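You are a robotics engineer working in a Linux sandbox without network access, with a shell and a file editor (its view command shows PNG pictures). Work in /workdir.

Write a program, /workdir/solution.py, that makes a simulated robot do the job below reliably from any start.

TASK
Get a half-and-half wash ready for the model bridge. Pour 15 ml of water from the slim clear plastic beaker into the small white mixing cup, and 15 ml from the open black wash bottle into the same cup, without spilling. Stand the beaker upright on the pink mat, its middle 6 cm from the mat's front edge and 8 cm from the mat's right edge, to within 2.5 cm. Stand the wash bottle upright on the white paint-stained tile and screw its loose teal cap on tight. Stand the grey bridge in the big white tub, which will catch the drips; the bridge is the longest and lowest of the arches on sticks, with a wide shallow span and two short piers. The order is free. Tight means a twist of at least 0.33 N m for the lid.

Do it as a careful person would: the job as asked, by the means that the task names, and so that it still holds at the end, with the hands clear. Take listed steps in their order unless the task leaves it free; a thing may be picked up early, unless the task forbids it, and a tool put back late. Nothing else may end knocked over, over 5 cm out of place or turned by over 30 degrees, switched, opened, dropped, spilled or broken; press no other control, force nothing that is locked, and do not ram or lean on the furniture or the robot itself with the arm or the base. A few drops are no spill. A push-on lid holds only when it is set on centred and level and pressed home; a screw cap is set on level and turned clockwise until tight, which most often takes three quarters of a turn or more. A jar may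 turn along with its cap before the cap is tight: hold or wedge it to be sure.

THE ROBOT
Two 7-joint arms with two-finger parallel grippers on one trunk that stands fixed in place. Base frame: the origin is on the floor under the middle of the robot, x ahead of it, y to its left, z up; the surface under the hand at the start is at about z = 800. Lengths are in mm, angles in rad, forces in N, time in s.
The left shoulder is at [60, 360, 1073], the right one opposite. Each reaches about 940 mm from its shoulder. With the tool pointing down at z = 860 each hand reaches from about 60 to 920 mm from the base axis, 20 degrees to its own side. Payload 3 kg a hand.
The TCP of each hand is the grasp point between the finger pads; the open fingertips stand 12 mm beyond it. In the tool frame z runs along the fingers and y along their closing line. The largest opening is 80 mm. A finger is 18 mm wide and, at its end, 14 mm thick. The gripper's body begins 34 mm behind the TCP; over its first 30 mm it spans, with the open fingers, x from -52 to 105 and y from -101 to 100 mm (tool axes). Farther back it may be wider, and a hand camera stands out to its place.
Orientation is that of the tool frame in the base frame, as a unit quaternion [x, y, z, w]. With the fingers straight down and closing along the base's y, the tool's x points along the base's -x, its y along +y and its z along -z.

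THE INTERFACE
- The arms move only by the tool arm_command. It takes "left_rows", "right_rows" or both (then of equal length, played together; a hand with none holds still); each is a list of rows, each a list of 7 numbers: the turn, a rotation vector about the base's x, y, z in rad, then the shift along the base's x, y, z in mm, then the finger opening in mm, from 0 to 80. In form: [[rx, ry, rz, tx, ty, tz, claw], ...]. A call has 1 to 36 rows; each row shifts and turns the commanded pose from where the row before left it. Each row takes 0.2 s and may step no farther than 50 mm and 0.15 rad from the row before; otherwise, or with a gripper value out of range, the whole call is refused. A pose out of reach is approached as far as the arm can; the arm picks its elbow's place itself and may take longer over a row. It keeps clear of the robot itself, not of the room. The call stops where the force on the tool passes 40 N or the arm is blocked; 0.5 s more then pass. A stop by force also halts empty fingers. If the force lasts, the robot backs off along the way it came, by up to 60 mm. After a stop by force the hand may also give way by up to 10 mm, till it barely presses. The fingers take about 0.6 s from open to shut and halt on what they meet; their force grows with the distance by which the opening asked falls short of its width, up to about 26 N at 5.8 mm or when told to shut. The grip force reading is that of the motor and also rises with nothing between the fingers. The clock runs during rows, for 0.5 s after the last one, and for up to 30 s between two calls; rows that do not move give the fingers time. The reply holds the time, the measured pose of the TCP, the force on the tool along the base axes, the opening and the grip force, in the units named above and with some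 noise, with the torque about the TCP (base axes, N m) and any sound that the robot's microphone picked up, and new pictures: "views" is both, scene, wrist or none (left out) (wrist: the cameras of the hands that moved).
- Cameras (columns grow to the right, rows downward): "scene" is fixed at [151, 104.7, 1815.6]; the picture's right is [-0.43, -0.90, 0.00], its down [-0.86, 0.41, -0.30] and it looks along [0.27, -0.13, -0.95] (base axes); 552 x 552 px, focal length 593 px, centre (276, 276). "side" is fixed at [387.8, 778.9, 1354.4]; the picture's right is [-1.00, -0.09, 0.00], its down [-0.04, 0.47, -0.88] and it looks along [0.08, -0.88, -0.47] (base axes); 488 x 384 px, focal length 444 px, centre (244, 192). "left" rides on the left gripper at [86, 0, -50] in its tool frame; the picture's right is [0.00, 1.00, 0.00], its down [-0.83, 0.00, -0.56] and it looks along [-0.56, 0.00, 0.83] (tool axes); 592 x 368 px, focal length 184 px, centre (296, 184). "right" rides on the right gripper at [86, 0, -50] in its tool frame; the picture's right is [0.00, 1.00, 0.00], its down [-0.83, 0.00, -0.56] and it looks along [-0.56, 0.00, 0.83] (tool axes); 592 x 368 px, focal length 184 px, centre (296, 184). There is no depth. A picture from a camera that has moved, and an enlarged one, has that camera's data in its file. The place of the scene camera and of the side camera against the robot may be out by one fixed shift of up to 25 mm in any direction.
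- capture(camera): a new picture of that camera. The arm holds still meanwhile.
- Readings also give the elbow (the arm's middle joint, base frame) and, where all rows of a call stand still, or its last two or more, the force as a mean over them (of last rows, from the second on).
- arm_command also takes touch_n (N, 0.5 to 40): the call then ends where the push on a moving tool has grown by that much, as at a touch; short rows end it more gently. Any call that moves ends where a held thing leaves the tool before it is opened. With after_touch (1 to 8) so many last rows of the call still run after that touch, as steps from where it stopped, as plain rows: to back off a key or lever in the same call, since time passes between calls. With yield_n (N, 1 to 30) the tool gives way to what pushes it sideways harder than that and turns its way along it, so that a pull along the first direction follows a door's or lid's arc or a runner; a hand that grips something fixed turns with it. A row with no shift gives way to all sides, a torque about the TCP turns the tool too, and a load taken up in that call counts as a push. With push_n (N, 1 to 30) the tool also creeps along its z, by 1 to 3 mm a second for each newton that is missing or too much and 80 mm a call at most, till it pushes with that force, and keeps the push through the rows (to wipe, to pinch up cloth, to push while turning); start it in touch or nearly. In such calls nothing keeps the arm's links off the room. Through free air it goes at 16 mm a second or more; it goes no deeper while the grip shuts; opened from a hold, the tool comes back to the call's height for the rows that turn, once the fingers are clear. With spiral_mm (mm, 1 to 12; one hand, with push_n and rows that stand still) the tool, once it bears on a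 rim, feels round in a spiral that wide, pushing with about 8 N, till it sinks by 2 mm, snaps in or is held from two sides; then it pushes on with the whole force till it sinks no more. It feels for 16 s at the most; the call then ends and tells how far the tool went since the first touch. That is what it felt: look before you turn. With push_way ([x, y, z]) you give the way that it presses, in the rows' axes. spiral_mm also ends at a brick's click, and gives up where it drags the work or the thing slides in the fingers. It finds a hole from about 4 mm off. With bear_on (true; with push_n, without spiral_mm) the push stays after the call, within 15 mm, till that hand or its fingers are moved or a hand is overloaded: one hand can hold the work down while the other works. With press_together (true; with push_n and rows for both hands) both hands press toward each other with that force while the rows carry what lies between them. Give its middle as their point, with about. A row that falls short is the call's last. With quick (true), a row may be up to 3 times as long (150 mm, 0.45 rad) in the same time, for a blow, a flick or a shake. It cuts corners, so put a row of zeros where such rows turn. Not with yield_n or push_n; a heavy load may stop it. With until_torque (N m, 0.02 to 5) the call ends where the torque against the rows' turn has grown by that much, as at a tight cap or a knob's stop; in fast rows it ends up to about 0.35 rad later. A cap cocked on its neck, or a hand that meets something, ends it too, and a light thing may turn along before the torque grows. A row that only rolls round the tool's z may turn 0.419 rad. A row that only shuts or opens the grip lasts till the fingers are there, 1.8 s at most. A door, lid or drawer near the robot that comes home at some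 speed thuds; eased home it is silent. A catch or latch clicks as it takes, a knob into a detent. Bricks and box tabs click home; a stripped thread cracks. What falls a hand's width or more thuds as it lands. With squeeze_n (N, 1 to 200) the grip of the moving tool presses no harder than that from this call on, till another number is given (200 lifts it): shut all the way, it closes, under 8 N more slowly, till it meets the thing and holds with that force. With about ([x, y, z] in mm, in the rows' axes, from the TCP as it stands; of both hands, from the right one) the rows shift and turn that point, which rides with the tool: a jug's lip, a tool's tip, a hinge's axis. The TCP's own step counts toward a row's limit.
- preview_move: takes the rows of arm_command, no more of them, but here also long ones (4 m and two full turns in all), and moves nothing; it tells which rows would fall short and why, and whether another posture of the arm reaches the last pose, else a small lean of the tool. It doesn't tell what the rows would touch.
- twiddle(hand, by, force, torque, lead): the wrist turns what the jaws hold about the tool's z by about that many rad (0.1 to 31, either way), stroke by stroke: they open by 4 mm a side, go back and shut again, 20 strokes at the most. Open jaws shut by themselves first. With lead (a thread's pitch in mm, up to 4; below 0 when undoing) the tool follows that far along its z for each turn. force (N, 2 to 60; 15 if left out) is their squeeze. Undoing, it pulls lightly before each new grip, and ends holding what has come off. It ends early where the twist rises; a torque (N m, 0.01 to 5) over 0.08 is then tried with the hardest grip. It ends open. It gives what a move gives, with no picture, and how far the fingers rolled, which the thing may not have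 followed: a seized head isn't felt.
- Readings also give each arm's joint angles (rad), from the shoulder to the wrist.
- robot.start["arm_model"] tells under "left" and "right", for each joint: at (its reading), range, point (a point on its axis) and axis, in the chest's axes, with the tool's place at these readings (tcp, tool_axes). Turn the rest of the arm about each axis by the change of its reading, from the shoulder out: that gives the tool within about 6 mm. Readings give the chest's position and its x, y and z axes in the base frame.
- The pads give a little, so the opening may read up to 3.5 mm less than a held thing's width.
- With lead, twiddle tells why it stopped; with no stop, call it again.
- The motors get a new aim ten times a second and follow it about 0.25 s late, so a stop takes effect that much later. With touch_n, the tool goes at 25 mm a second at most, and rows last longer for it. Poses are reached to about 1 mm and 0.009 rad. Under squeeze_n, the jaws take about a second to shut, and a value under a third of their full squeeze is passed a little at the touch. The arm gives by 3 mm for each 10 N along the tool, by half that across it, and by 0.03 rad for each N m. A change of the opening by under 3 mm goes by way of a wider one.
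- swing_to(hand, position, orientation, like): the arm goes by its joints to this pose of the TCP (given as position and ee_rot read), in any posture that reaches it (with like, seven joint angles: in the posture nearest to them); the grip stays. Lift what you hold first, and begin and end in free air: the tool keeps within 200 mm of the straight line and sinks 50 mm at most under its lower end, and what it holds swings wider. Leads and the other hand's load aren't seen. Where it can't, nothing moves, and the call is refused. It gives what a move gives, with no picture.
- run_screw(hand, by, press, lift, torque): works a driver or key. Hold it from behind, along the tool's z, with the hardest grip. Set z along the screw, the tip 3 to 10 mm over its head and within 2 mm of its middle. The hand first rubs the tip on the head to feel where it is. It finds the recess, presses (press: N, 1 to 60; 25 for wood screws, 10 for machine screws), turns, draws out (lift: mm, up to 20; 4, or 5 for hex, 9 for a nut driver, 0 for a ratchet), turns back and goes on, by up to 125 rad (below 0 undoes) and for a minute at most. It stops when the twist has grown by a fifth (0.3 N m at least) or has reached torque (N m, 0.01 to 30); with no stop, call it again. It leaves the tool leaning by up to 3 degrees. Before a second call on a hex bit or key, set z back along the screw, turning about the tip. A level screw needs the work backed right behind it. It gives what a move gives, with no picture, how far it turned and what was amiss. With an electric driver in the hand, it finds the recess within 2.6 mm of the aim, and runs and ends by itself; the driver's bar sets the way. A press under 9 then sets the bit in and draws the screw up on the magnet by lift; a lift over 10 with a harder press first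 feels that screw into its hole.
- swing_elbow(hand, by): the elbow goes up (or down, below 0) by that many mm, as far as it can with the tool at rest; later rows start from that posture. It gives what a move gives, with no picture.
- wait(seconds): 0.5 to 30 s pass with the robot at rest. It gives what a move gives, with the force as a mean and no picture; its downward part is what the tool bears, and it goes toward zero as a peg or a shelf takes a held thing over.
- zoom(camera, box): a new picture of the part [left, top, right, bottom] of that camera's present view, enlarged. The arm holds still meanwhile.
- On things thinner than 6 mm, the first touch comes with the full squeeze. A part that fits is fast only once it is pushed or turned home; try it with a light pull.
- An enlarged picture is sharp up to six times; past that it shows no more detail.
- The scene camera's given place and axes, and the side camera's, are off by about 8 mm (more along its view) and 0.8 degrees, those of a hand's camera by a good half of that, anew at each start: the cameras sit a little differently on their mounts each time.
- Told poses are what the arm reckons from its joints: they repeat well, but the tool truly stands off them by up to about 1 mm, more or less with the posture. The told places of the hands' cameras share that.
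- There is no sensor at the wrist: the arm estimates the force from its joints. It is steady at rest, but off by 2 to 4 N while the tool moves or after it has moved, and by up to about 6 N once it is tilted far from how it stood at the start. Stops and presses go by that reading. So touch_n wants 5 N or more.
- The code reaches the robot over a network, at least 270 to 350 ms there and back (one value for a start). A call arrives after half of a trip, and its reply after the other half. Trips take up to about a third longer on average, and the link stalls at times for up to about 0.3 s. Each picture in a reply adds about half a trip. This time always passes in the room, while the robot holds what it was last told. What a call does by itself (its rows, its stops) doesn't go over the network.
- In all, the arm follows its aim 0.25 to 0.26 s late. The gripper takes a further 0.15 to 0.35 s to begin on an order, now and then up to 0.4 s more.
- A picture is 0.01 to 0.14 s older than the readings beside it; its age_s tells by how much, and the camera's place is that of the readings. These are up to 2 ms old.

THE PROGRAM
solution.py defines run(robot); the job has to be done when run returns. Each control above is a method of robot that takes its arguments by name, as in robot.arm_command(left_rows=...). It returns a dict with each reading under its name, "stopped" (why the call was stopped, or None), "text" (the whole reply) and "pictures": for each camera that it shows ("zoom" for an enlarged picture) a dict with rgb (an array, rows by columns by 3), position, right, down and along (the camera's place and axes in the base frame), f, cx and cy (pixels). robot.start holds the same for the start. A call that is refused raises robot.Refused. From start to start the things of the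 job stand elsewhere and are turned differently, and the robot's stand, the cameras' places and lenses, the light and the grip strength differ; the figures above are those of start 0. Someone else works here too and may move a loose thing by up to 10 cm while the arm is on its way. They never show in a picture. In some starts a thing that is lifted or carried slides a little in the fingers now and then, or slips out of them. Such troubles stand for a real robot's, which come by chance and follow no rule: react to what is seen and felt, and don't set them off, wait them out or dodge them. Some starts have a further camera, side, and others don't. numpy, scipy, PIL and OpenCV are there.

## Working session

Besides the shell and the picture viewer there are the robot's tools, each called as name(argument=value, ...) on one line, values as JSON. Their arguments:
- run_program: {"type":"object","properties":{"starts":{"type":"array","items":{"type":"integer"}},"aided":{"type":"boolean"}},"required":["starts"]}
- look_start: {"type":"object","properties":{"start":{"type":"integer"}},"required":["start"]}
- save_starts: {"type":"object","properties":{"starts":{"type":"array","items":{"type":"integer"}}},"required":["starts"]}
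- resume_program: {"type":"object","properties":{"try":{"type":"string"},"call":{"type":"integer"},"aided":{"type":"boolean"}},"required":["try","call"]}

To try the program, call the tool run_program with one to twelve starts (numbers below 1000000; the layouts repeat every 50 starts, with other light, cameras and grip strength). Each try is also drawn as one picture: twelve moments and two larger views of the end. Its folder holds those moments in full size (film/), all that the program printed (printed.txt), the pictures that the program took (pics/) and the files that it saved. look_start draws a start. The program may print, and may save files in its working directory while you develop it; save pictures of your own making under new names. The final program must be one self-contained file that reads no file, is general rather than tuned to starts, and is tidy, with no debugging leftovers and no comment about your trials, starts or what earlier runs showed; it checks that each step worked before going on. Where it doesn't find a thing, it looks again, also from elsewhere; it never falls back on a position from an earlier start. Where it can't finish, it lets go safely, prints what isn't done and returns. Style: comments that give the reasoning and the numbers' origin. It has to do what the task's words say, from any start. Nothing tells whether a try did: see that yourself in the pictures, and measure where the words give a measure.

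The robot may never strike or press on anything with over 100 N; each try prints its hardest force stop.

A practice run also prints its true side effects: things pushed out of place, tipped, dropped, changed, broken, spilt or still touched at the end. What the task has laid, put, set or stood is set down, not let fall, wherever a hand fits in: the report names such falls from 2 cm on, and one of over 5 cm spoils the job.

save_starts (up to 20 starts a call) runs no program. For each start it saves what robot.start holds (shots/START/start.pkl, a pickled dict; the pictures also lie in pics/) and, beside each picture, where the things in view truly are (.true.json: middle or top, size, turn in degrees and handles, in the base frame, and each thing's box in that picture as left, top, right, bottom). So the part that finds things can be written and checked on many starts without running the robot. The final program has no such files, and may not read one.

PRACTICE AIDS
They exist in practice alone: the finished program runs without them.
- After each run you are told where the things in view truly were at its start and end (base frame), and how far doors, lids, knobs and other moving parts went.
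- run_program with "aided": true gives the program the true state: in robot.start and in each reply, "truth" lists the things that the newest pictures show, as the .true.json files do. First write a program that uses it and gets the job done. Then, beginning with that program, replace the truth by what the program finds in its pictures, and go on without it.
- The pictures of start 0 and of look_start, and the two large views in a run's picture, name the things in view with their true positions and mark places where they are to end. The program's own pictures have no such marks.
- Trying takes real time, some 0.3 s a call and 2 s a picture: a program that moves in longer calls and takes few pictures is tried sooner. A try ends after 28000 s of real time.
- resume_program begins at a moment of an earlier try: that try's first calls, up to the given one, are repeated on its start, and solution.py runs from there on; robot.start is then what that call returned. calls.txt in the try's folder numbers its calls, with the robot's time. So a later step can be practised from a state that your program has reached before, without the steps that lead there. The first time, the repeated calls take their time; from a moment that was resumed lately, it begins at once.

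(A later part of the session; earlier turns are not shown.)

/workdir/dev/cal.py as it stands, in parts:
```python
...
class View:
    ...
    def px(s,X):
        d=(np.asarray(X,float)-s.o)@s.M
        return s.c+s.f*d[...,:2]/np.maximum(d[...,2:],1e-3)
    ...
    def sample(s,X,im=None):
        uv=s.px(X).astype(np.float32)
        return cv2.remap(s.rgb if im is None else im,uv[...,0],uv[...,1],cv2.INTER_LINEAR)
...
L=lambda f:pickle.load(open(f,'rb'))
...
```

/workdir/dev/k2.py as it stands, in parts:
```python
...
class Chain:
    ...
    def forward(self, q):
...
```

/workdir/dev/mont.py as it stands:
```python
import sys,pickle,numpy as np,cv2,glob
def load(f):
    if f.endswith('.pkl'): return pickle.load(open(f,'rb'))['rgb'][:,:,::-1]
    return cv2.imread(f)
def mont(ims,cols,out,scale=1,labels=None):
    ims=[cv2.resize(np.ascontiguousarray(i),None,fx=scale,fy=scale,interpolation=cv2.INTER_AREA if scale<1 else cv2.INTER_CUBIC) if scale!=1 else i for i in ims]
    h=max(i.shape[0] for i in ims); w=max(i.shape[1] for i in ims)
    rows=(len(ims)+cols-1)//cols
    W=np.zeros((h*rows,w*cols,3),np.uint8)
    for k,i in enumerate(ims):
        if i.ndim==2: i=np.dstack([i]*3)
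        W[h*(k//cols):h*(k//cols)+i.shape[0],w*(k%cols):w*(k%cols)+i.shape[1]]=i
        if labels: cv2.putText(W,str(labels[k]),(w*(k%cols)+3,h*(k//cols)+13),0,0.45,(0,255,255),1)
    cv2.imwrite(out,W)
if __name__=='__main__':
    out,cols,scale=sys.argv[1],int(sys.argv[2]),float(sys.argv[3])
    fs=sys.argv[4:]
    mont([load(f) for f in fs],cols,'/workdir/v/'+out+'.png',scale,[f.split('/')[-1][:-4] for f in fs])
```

run_program(starts=[0], aided=true)

```text
start 0: the program ran to its end; ended at 58 s after 41 calls; force stops 0; side effects: none; picture: runs/011_start0/film.png
truly, at the start (base frame, mm): water beaker middle [335.0, -318.0, 836.0], turned 70.0 degrees; mixing cup middle [437.0, -228.0, 821.0], turned -175.0 degrees; craft mat middle [800.0, 70.0, 792.0], turned -90.0 degrees; wash bottle middle [335.0, -150.0, 845.0], turned 132.0 degrees; palette tile middle [347.0, -29.0, 803.0], turned 120.0 degrees; low model bridge arch middle [771.0, 209.0, 810.0], turned -104.0 degrees; slop tub middle [440.0, 243.0, 840.0], turned -19.0 degrees; booth light switch middle [720.0, 138.0, 1181.0], turned to 24.0 degrees (shut -24.0, open 24.0); booth fan switch middle [706.0, 192.0, 1181.0], turned to -24.0 degrees (shut -24.0, open 24.0); flat paintbrush middle [655.0, -290.0, 806.0], turned 86.0 degrees; mixing cup middle [710.0, -340.0, 823.0], turned -70.0 degrees; left-hand brick wing wall middle [595.0, -124.0, 806.0], turned -87.0 degrees; right-hand stone wing wall middle [595.0, 18.0, 806.0], turned -88.0 degrees; right-hand brick wing wall middle [590.0, -54.0, 806.0], turned -93.0 degrees; rinse jar middle [760.0, -470.0, 842.0], turned -90.0 degrees; left-hand stone wing wall middle [739.0, 23.0, 806.0], turned -94.0 degrees
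truly, at the end (base frame, mm): water beaker middle [335.0, -318.0, 836.0], turned 70.0 degrees; mixing cup middle [437.0, -228.0, 821.0], turned -175.0 degrees; craft mat middle [800.0, 70.0, 792.0], turned -90.0 degrees; wash bottle middle [335.0, -150.0, 845.0], turned 132.0 degrees; palette tile middle [347.0, -29.0, 803.0], turned 120.0 degrees; low model bridge arch middle [771.0, 209.0, 810.0], turned -104.0 degrees; slop tub middle [432.0, 231.0, 840.0], turned -12.0 degrees; lid middle [320.0, 220.0, 808.0], turned -90.0 degrees; right-hand brick wing wall middle [590.0, -54.0, 806.0], turned -93.0 degrees; right-hand stone wing wall middle [595.0, 18.0, 806.0], turned -88.0 degrees; left-hand brick wing wall middle [595.0, -124.0, 806.0], turned -87.0 degrees; booth fan switch middle [706.0, 192.0, 1181.0], turned to -24.0 degrees (shut -24.0, open 24.0); left-hand stone wing wall middle [687.0, 435.0, 811.0], turned -85.0 degrees; booth light switch middle [720.0, 138.0, 1181.0], turned to 24.0 degrees (shut -24.0, open 24.0); left-hand brick wing wall middle [732.0, 374.0, 811.0], turned -121.0 degrees; flat paintbrush middle [655.0, -290.0, 806.0], turned 86.0 degrees
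truly, parts that move: booth light switch turns from -24 (shut) to 24 (open) degrees: 24 at the start, 24 to 24 on the way, 24 at the end; booth fan switch turns from -24 (shut) to 24 (open) degrees: -24 at the start, -24 to -24 on the way, -24 at the end
817.0], -63.0, 17, [786.0, 848.0])]
go right [328.5 -21.4 960.4] err [-1.5 -1.4  0.4] 0.47 q [0.445, -0.29, 0.476, 2.791, 2.601, 0.515, 0.485] F [-0.1, -0.3, 0.8] t 40.8
go left [ 406.1  271.9 1002.1] err [-0.1  0.6 -0.1] 0.57 q [-1.134, -1.072, 1.309, 2.41, 0.616, 1.583, 2.068] F [-0.2, 1.9, 0.6] t 43.8
[('low model bridge arch', [771.0, 209.0, 810.0], -104.0, 5, [794.0, 825.0]), ('slop tub', [440.0, 243.0, 840.0], -19.0, 0, [800.0, 880.0]), ('stone tunnel portal', [878.0, 305.0, 833.0], -92.0, 44, [804.0, 862.0]), ('brick tunnel portal', [816.0, 412.0, 817.0], -63.0, 17, [786.0, 848.0])]
go left [ 405.8  270.6 1002.4] err [-0.4 -0.7  0.2] 0.29 q [-1.154, -1.093, 1.316, 2.396, 0.628, 1.613, 2.054] F [1.8, 0.2, 0.6] t 45.3
[('low model bridge arch', [771.0, 209.0, 810.0], -104.0, 5, [794.0, 825.0]), ('slop tub', [440.0, 243.0, 840.0], -19.0, 0, [800.0, 880.0]), ('stone tunnel portal', [878.0, 305.0, 833.0], -92.0, 44, [804.0, 862.0]), ('brick tunnel portal', [816.0, 412.0, 817.0], -63.0, 17, [786.0, 848.0])]
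go left [404.1 275.  917.5] err [0.9 1.1 0.3] 0.38 q [-1.227, -1.319, 1.506, 2.45, 0.902, 1.6, 1.944] F [2.4, 2.8, 0.8] t 48.2
STOP stopped in row 10 (left hand): the force on the tool changed by as much as was asked; the commanded pose now lies on the row's line, as far along as the tool got
go left [402.6 273.7 894.7] err [-0.6 -0.2  4.5] 0.37 q [-1.223, -1.337, 1.562, 2.463, 0.953, 1.567, 1.948] F [1.2, 1.4, 2.5] t 51.2
[('low model bridge arch', [771.0, 209.0, 810.0], -104.0, 5, [794.0, 825.0]), ('slop tub', [440.0, 243.0, 840.0], -19.0, 0, [800.0, 880.0]), ('stone tunnel portal', [878.0, 305.0, 833.0], -92.0, 44, [804.0, 862.0]), ('brick tunnel portal', [816.0, 412.0, 817.0], -63.0, 17, [786.0, 848.0])]
grip left 80 80.0 0.0 [0.2, 0.1, 0.3] None
[('low model bridge arch', [771.0, 209.0, 810.0], -104.0, 5, [794.0, 825.0]), ('slop tub', [432.0, 231.0, 840.0], -12.0, 0, [800.0, 880.0]), ('stone tunnel portal', [878.0, 305.0, 833.0], -92.0, 44, [804.0, 862.0]), ('brick tunnel portal', [816.0, 412.0, 817.0], -63.0, 17, [786.0, 848.0])]
go left [402.7 273.8 984.3] err [-0.1  0.1 -0.3] None q [-1.201, -1.306, 1.346, 2.414, 0.771, 1.693, 1.929] F [1.0, 1.6, 0.3] t 56.4
[('low model bridge arch', [771.0, 209.0, 810.0], -104.0, 5, [794.0, 825.0]), ('slop tub', [432.0, 231.0, 840.0], -12.0, 0, [800.0, 880.0]), ('stone tunnel portal', [878.0, 305.0, 833.0], -92.0, 44, [804.0, 862.0]), ('brick tunnel portal', [816.0, 412.0, 817.0], -63.0, 17, [786.0, 848.0])]
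```

```bash
cd /workdir; head -24 runs/011_start0/printed.txt | cut -c1-220; cd runs/011_start0; python3 ../../dev/mont.py a 4 0.7 x_b0.pkl x_b0z.pkl x_b1.pkl x_b2.pkl x_b3.pkl x_b4.pkl x_b5.pkl x_b6.pkl x_b7.pkl x_b8.pkl x_b9.pkl x_b10.pkl x_b12.pkl x_r0.pkl x_r1.pkl x_r2.pkl
```

```text
go left [ 419.9  260.8 1099.9] err [-0.1  0.8 -0.1] None q [0.288, -0.569, -0.019, 2.548, -0.007, 1.159, 0.274] F [-1.1, 0.5, -0.5] t 1.9
swing left [-0.88  0.17  1.29  2.5   1.46 -0.23  1.72] got [-0.904, 0.194, 1.316, 2.496, 1.461, -0.251, 1.71] dq 1.47 dt 3.4 None [559.7, 269.8, 950.1]
STOP stopped in row 6 (left hand): the arm was blocked (forearm on something outside); the commanded pose is now the measured one
go left [653.4 258.3 905.2] err [-105.7    9.    33.6] 0.47 q [-0.372, 0.511, 0.773, 2.089, 1.637, -0.332, 1.361] F [-1.0, 2.0, -1.4] t 8.0
[('low model bridge arch', [771.0, 209.0, 810.0], -104.0, 5, [794.0, 825.0]), ('slop tub', [440.0, 243.0, 840.0], -19.0, 0, [800.0, 880.0]), ('stone tunnel portal', [878.0, 305.0, 833.0], -92.0, 44, [804.0, 862.0]), ('br
STOP stopped in row 4 (left hand): the arm was blocked (forearm on something outside); the commanded pose is now the measured one
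go left [674.1 255.7 892.5] err [-118.4   14.7   70. ] 0.44 q [-0.356, 0.606, 0.77, 1.986, 1.66, -0.37, 1.281] F [-2.9, 1.3, -4.0] t 10.5
grip left 0 0.0 19.4 [-3.1, 1.2, -3.7] None
[('low model bridge arch', [771.0, 209.0, 810.0], -104.0, 5, [794.0, 825.0]), ('slop tub', [440.0, 243.0, 840.0], -19.0, 0, [800.0, 880.0]), ('stone tunnel portal', [878.0, 305.0, 833.0], -92.0, 44, [804.0, 862.0]), ('br
STOP stopped in row 2 (left hand): the arm was blocked (forearm on something outside); the commanded pose is now the measured one
go left [674.4 255.6 892.2] err [-103.1   11.6   57.7] 0.44 q [-0.356, 0.609, 0.77, 1.983, 1.662, -0.372, 1.279] F [-2.7, 2.4, -2.4] t 14.5
[('low model bridge arch', [771.0, 209.0, 810.0], -104.0, 5, [794.0, 825.0]), ('slop tub', [440.0, 243.0, 840.0], -19.0, 0, [800.0, 880.0]), ('stone tunnel portal', [878.0, 305.0, 833.0], -92.0, 44, [804.0, 862.0]), ('br
STOP stopped in row 2 (left hand): the arm was blocked; the commanded pose is now the measured one
go left [665.8 254.9 886.2] err [-56.7   3.9  38.7] 0.56 q [-0.304, 0.557, 0.703, 2.082, 1.475, -0.326, 1.517] F [-2.3, 3.2, -3.7] t 17.2
STOP stopped in row 5 (left hand): the arm was blocked; the commanded pose is now the measured one
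go left [646.4 264.4 865.1] err [16.4 -5.6 17.6] 20.33 q [-0.077, 0.606, 0.538, 2.091, 1.417, -0.567, 2.056] F [-2.4, 0.7, -3.1] t 19.1
STOP stopped in row 2 (left hand): the arm was blocked (forearm on something outside); the commanded pose is now the measured one
go left [640.2 274.  871.6] err [10.2  4.  49.1] 19.35 q [-0.098, 0.574, 0.546, 2.131, 1.403, -0.569, 2.087] F [-0.7, 0.0, -2.8] t 21.1
grip left 42 41.9 0.1 [-0.8, 0.1, -2.6] None
STOP stopped in row 3 (left hand): the arm was blocked; the commanded pose is now the measured one
go left [636.5 273.8 876.3] err [ 6.5  3.8 -6.2] 12.62 q [0.072, 0.557, 0.389, 2.079, 1.567, -0.567, 2.093] F [-1.1, -1.0, -2.6] t 24.5
[('low model bridge arch', [771.0, 209.0, 810.0], -104.0, 5, [794.0, 825.0]), ('slop tub', [440.0, 243.0, 840.0], -19.0, 0, [800.0, 880.0]), ('stone tunnel portal', [878.0, 305.0, 833.0], -92.0, 44, [804.0, 862.0]), ('br
go left [636.3 274.  875.3] err [ 10.9 -40.    7.8] 75.91 q [0.019, 0.564, 0.442, 2.084, 1.546, -0.576, 2.068] F [-0.9, -1.3, -3.8] t 26.6
go left [644.2 282.4 822.1] err [-1.   1.5  0.6] 0.2 q [-0.857, 0.785, 0.934, 2.25, 0.51, 0.086, 1.424] F [-1.5, 2.7, 0.6] t 30.3
```

View /workdir/v/a.png

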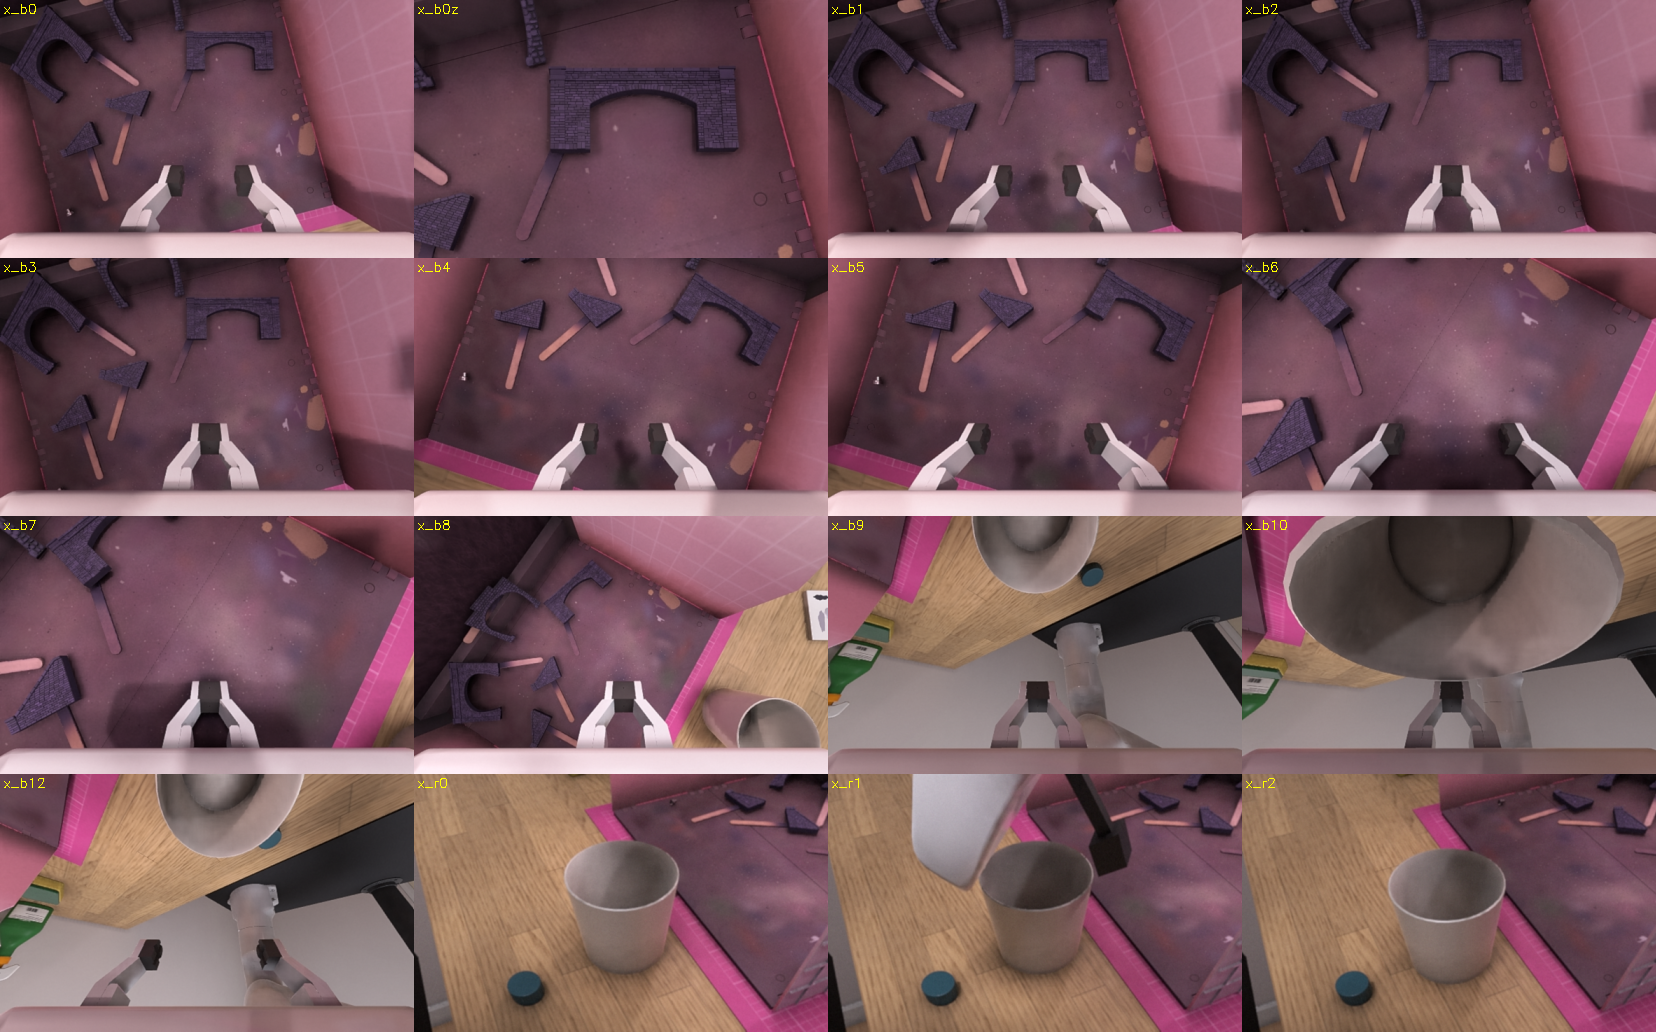

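View /workdir/runs/011_start0/film.png

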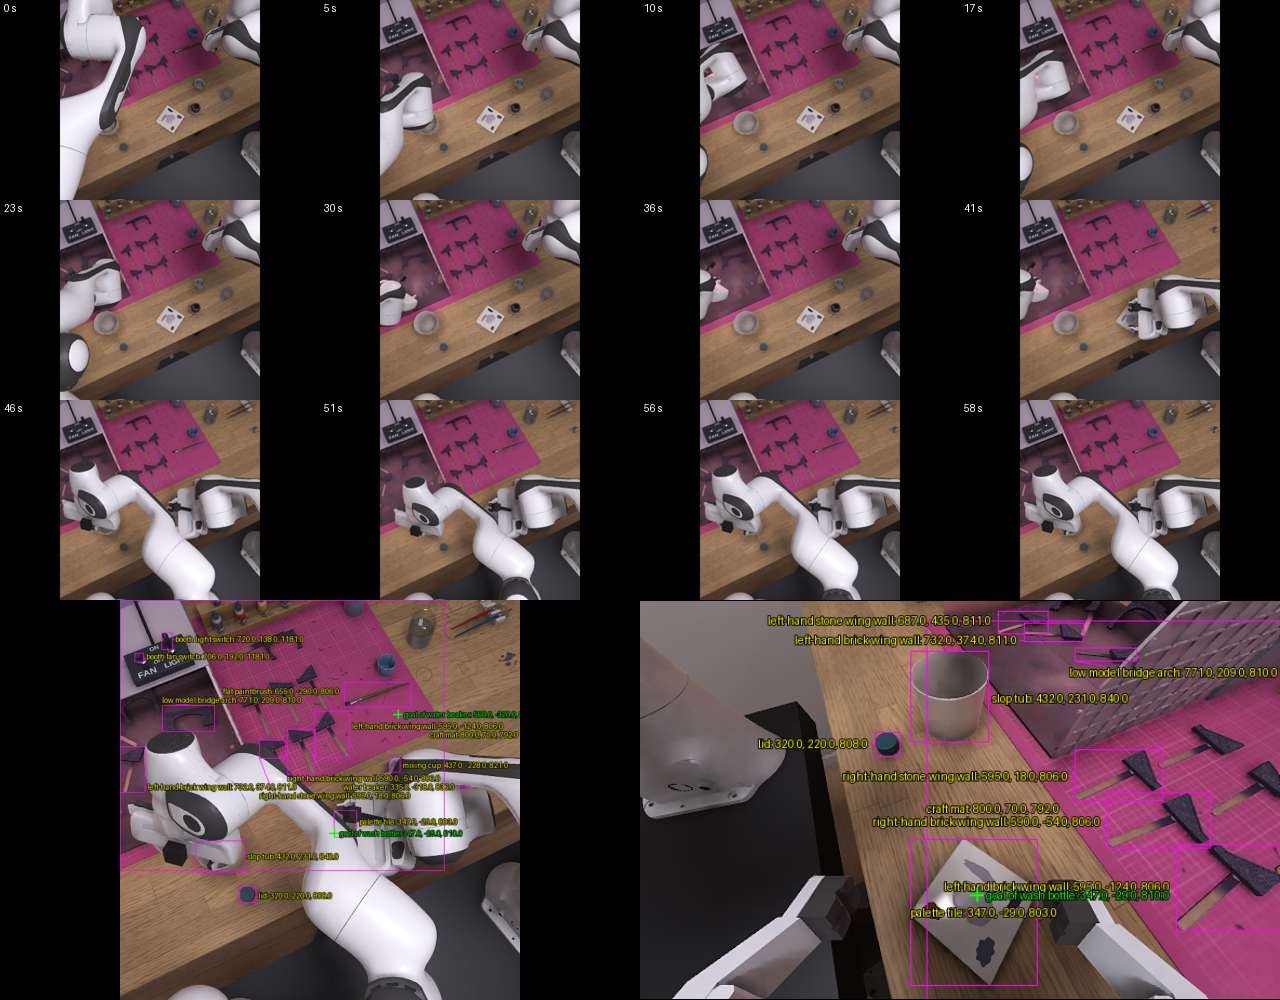

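```bash
cd /workdir/dev; cat > t3.py <<'E'
from k2 import *
import pickle
np.set_printoptions(precision=2,suppress=True,linewidth=150)
S=pickle.load(open('../shots/0/start.pkl','rb'))
K={h:Chain(S['arm_model'][h],np.array(S['chest position'])) for h in('left','right')}
for q in ([-0.372, 0.511, 0.773, 2.089, 1.637, -0.332, 1.361],[-0.356, 0.606, 0.77, 1.986, 1.66, -0.37, 1.281],[-0.098, 0.574, 0.546, 2.131, 1.403, -0.569, 2.087]):
    p,R,P,A=K['left'].forward(np.array([q])); print(p); print(np.hstack([P[0],A[0]])[3:])
E
python3 t3.py
```

```text
[[653.42 259.33 905.28]]
[[ 272.9   381.23 1320.      0.31    0.89   -0.34]
 [ 531.79  201.49 1085.48   -0.5     0.46    0.74]
 [ 531.79  201.49 1085.48   -0.83   -0.     -0.56]
 [ 597.92  273.43  987.27   -0.56    0.14    0.82]]
[[674.1  255.59 892.66]]
[[ 294.35  385.88 1299.24    0.29    0.87   -0.4 ]
 [ 558.08  198.17 1076.65   -0.51    0.49    0.71]
 [ 558.08  198.17 1076.65   -0.83   -0.08   -0.55]
 [ 618.63  269.75  974.65   -0.56    0.14    0.82]]
[[640.55 273.77 872.42]]
[[ 293.88  339.96 1300.32    0.35    0.89   -0.28]
 [ 503.82  167.92 1016.31   -0.36    0.41    0.84]
 [ 503.82  167.92 1016.31   -0.79    0.34   -0.51]
 [ 583.79  262.31  953.95   -0.57   -0.11    0.82]]
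```

```bash
cd /workdir/dev; cat > s3.py <<'E'
from cal import *
from mont import mont
F=L('fix8.pkl')
ims=[]
for s in (1,3,7,10,13,17,18,36,41,47):
    S=L(f'../runs/008_start{s}/survey.pkl'); T=S['truth']; c=np.array(T['craft mat']['centre'][:2])-[300,470]
    h='right'; v=View(S[h][1],F[s,h])
    lg=np.log(cv2.GaussianBlur(v.rgb.astype(np.float32),(0,0),.7)+4)
    G=np.stack([*np.meshgrid(np.arange(c[0]-250,c[0]-10,8.),np.arange(-500,100,8.)),],-1); G=np.dstack([G,np.full(G.shape[:2],800.)])
    ref=np.median(v.sample(G,lg).reshape(-1,3),0); d=lg-ref
    yel=d[...,0]-d[...,2]; mag=(d[...,0]+d[...,2])/2-d[...,1]
    out=[]
    for n,z in (('water beaker',0),('mixing cup',0),('palette tile',4),('wash bottle',0),('lid',8)):
        p=np.array(T[n]['centre'])+[0,0,z]; 
        if n=='palette tile': p=p+[0,42,0]
        u=v.px(p).round().astype(int); 
        if 0<u[1]<368 and 0<u[0]<592: out.append((n[:8],*[round(float(a[u[1]-1:u[1]+2,u[0]-1:u[0]+2].mean()),2) for a in(yel,mag,d.mean(2))]))
    u=v.px([*(c+60),802]).astype(int)
    print(s,(ref-ref[1]).round(2),out,round(float(yel[u[1],u[0]]),2),round(float(mag[u[1],u[0]]),2))
    if s in (1,7,10,17,36,47): ims+=[v.rgb[:300,:,::-1],np.clip(60-yel[:300]*300,0,255).astype(np.uint8),np.clip(128+mag[:300]*400,0,255).astype(np.uint8)]
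mont(ims,3,'../v/a.png',.9)
E
python3 s3.py
```

```text
1 [ 0.23  0.   -0.32] [('water be', -0.32, 0.03, -0.28), ('mixing c', -0.42, 0.06, -0.62), ('palette ', -0.49, 0.06, 0.59), ('wash bot', -0.66, 0.02, -0.65), ('lid', -1.08, -0.12, -0.4)] -0.14 0.76
3 [ 0.25  0.   -0.31] [('water be', -0.27, 0.02, -0.22), ('mixing c', -0.45, 0.05, -0.17), ('palette ', -0.43, 0.06, 0.42), ('wash bot', -0.51, 0.07, -0.88), ('lid', -1.09, -0.13, -0.46)] -0.12 0.79
7 [ 0.21  0.   -0.28] [('water be', -0.34, 0.02, -0.24), ('mixing c', -0.45, 0.05, -0.65), ('palette ', -0.45, 0.04, 0.53), ('wash bot', -0.54, 0.04, -0.85), ('lid', -1.1, -0.15, -0.43)] -0.14 0.75
10 [ 0.24  0.   -0.26] [('water be', -0.3, 0.03, -0.18), ('mixing c', -0.46, 0.05, -0.21), ('palette ', -0.46, 0.07, 0.37), ('wash bot', -0.47, 0.08, -0.79), ('lid', -0.91, -0.09, -0.73)] -0.14 0.75
13 [ 0.24  0.   -0.29] [('water be', -0.24, 0.02, -0.14), ('mixing c', -0.44, 0.06, -0.26), ('palette ', -0.48, 0.04, 0.51), ('wash bot', -0.48, 0.13, -1.32), ('lid', -1.07, -0.13, -0.39)] -0.14 0.74
17 [ 0.24  0.   -0.27] [('water be', -0.26, 0.02, -0.19), ('mixing c', -0.46, 0.05, 0.14), ('palette ', -0.46, 0.06, -0.09), ('wash bot', -0.75, -0.02, -0.58), ('lid', -1.09, -0.14, -0.39)] -0.13 0.73
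18 [ 0.24  0.   -0.23] [('water be', -0.3, 0.03, -0.28), ('mixing c', -0.47, 0.05, -0.06), ('palette ', -0.44, 0.04, 0.5), ('wash bot', -0.54, 0.05, -0.9), ('lid', -1.07, -0.14, -0.41)] -0.38 0.06
36 [ 0.29  0.   -0.31] [('water be', -0.27, 0.02, -0.13), ('mixing c', -0.45, 0.04, -0.36), ('palette ', -0.66, 0.11, -0.17), ('wash bot', -0.46, 0.09, -0.82), ('lid', -0.43, 0.03, 0.3)] -0.13 0.74
41 [ 0.28  0.   -0.31] [('water be', -0.34, 0.03, -0.31), ('mixing c', -0.47, 0.06, -0.09), ('palette ', -0.47, 0.05, 0.62), ('wash bot', -0.5, 0.06, -0.81), ('lid', -1.01, -0.11, -0.57)] -0.15 0.75
47 [ 0.23  0.   -0.23] [('water be', -0.27, 0.01, -0.12), ('mixing c', -0.47, 0.04, -0.26), ('palette ', -0.42, 0.06, 0.58), ('wash bot', -0.46, 0.07, -1.07), ('lid', -1.06, -0.14, -0.44)] -0.15 0.71
```

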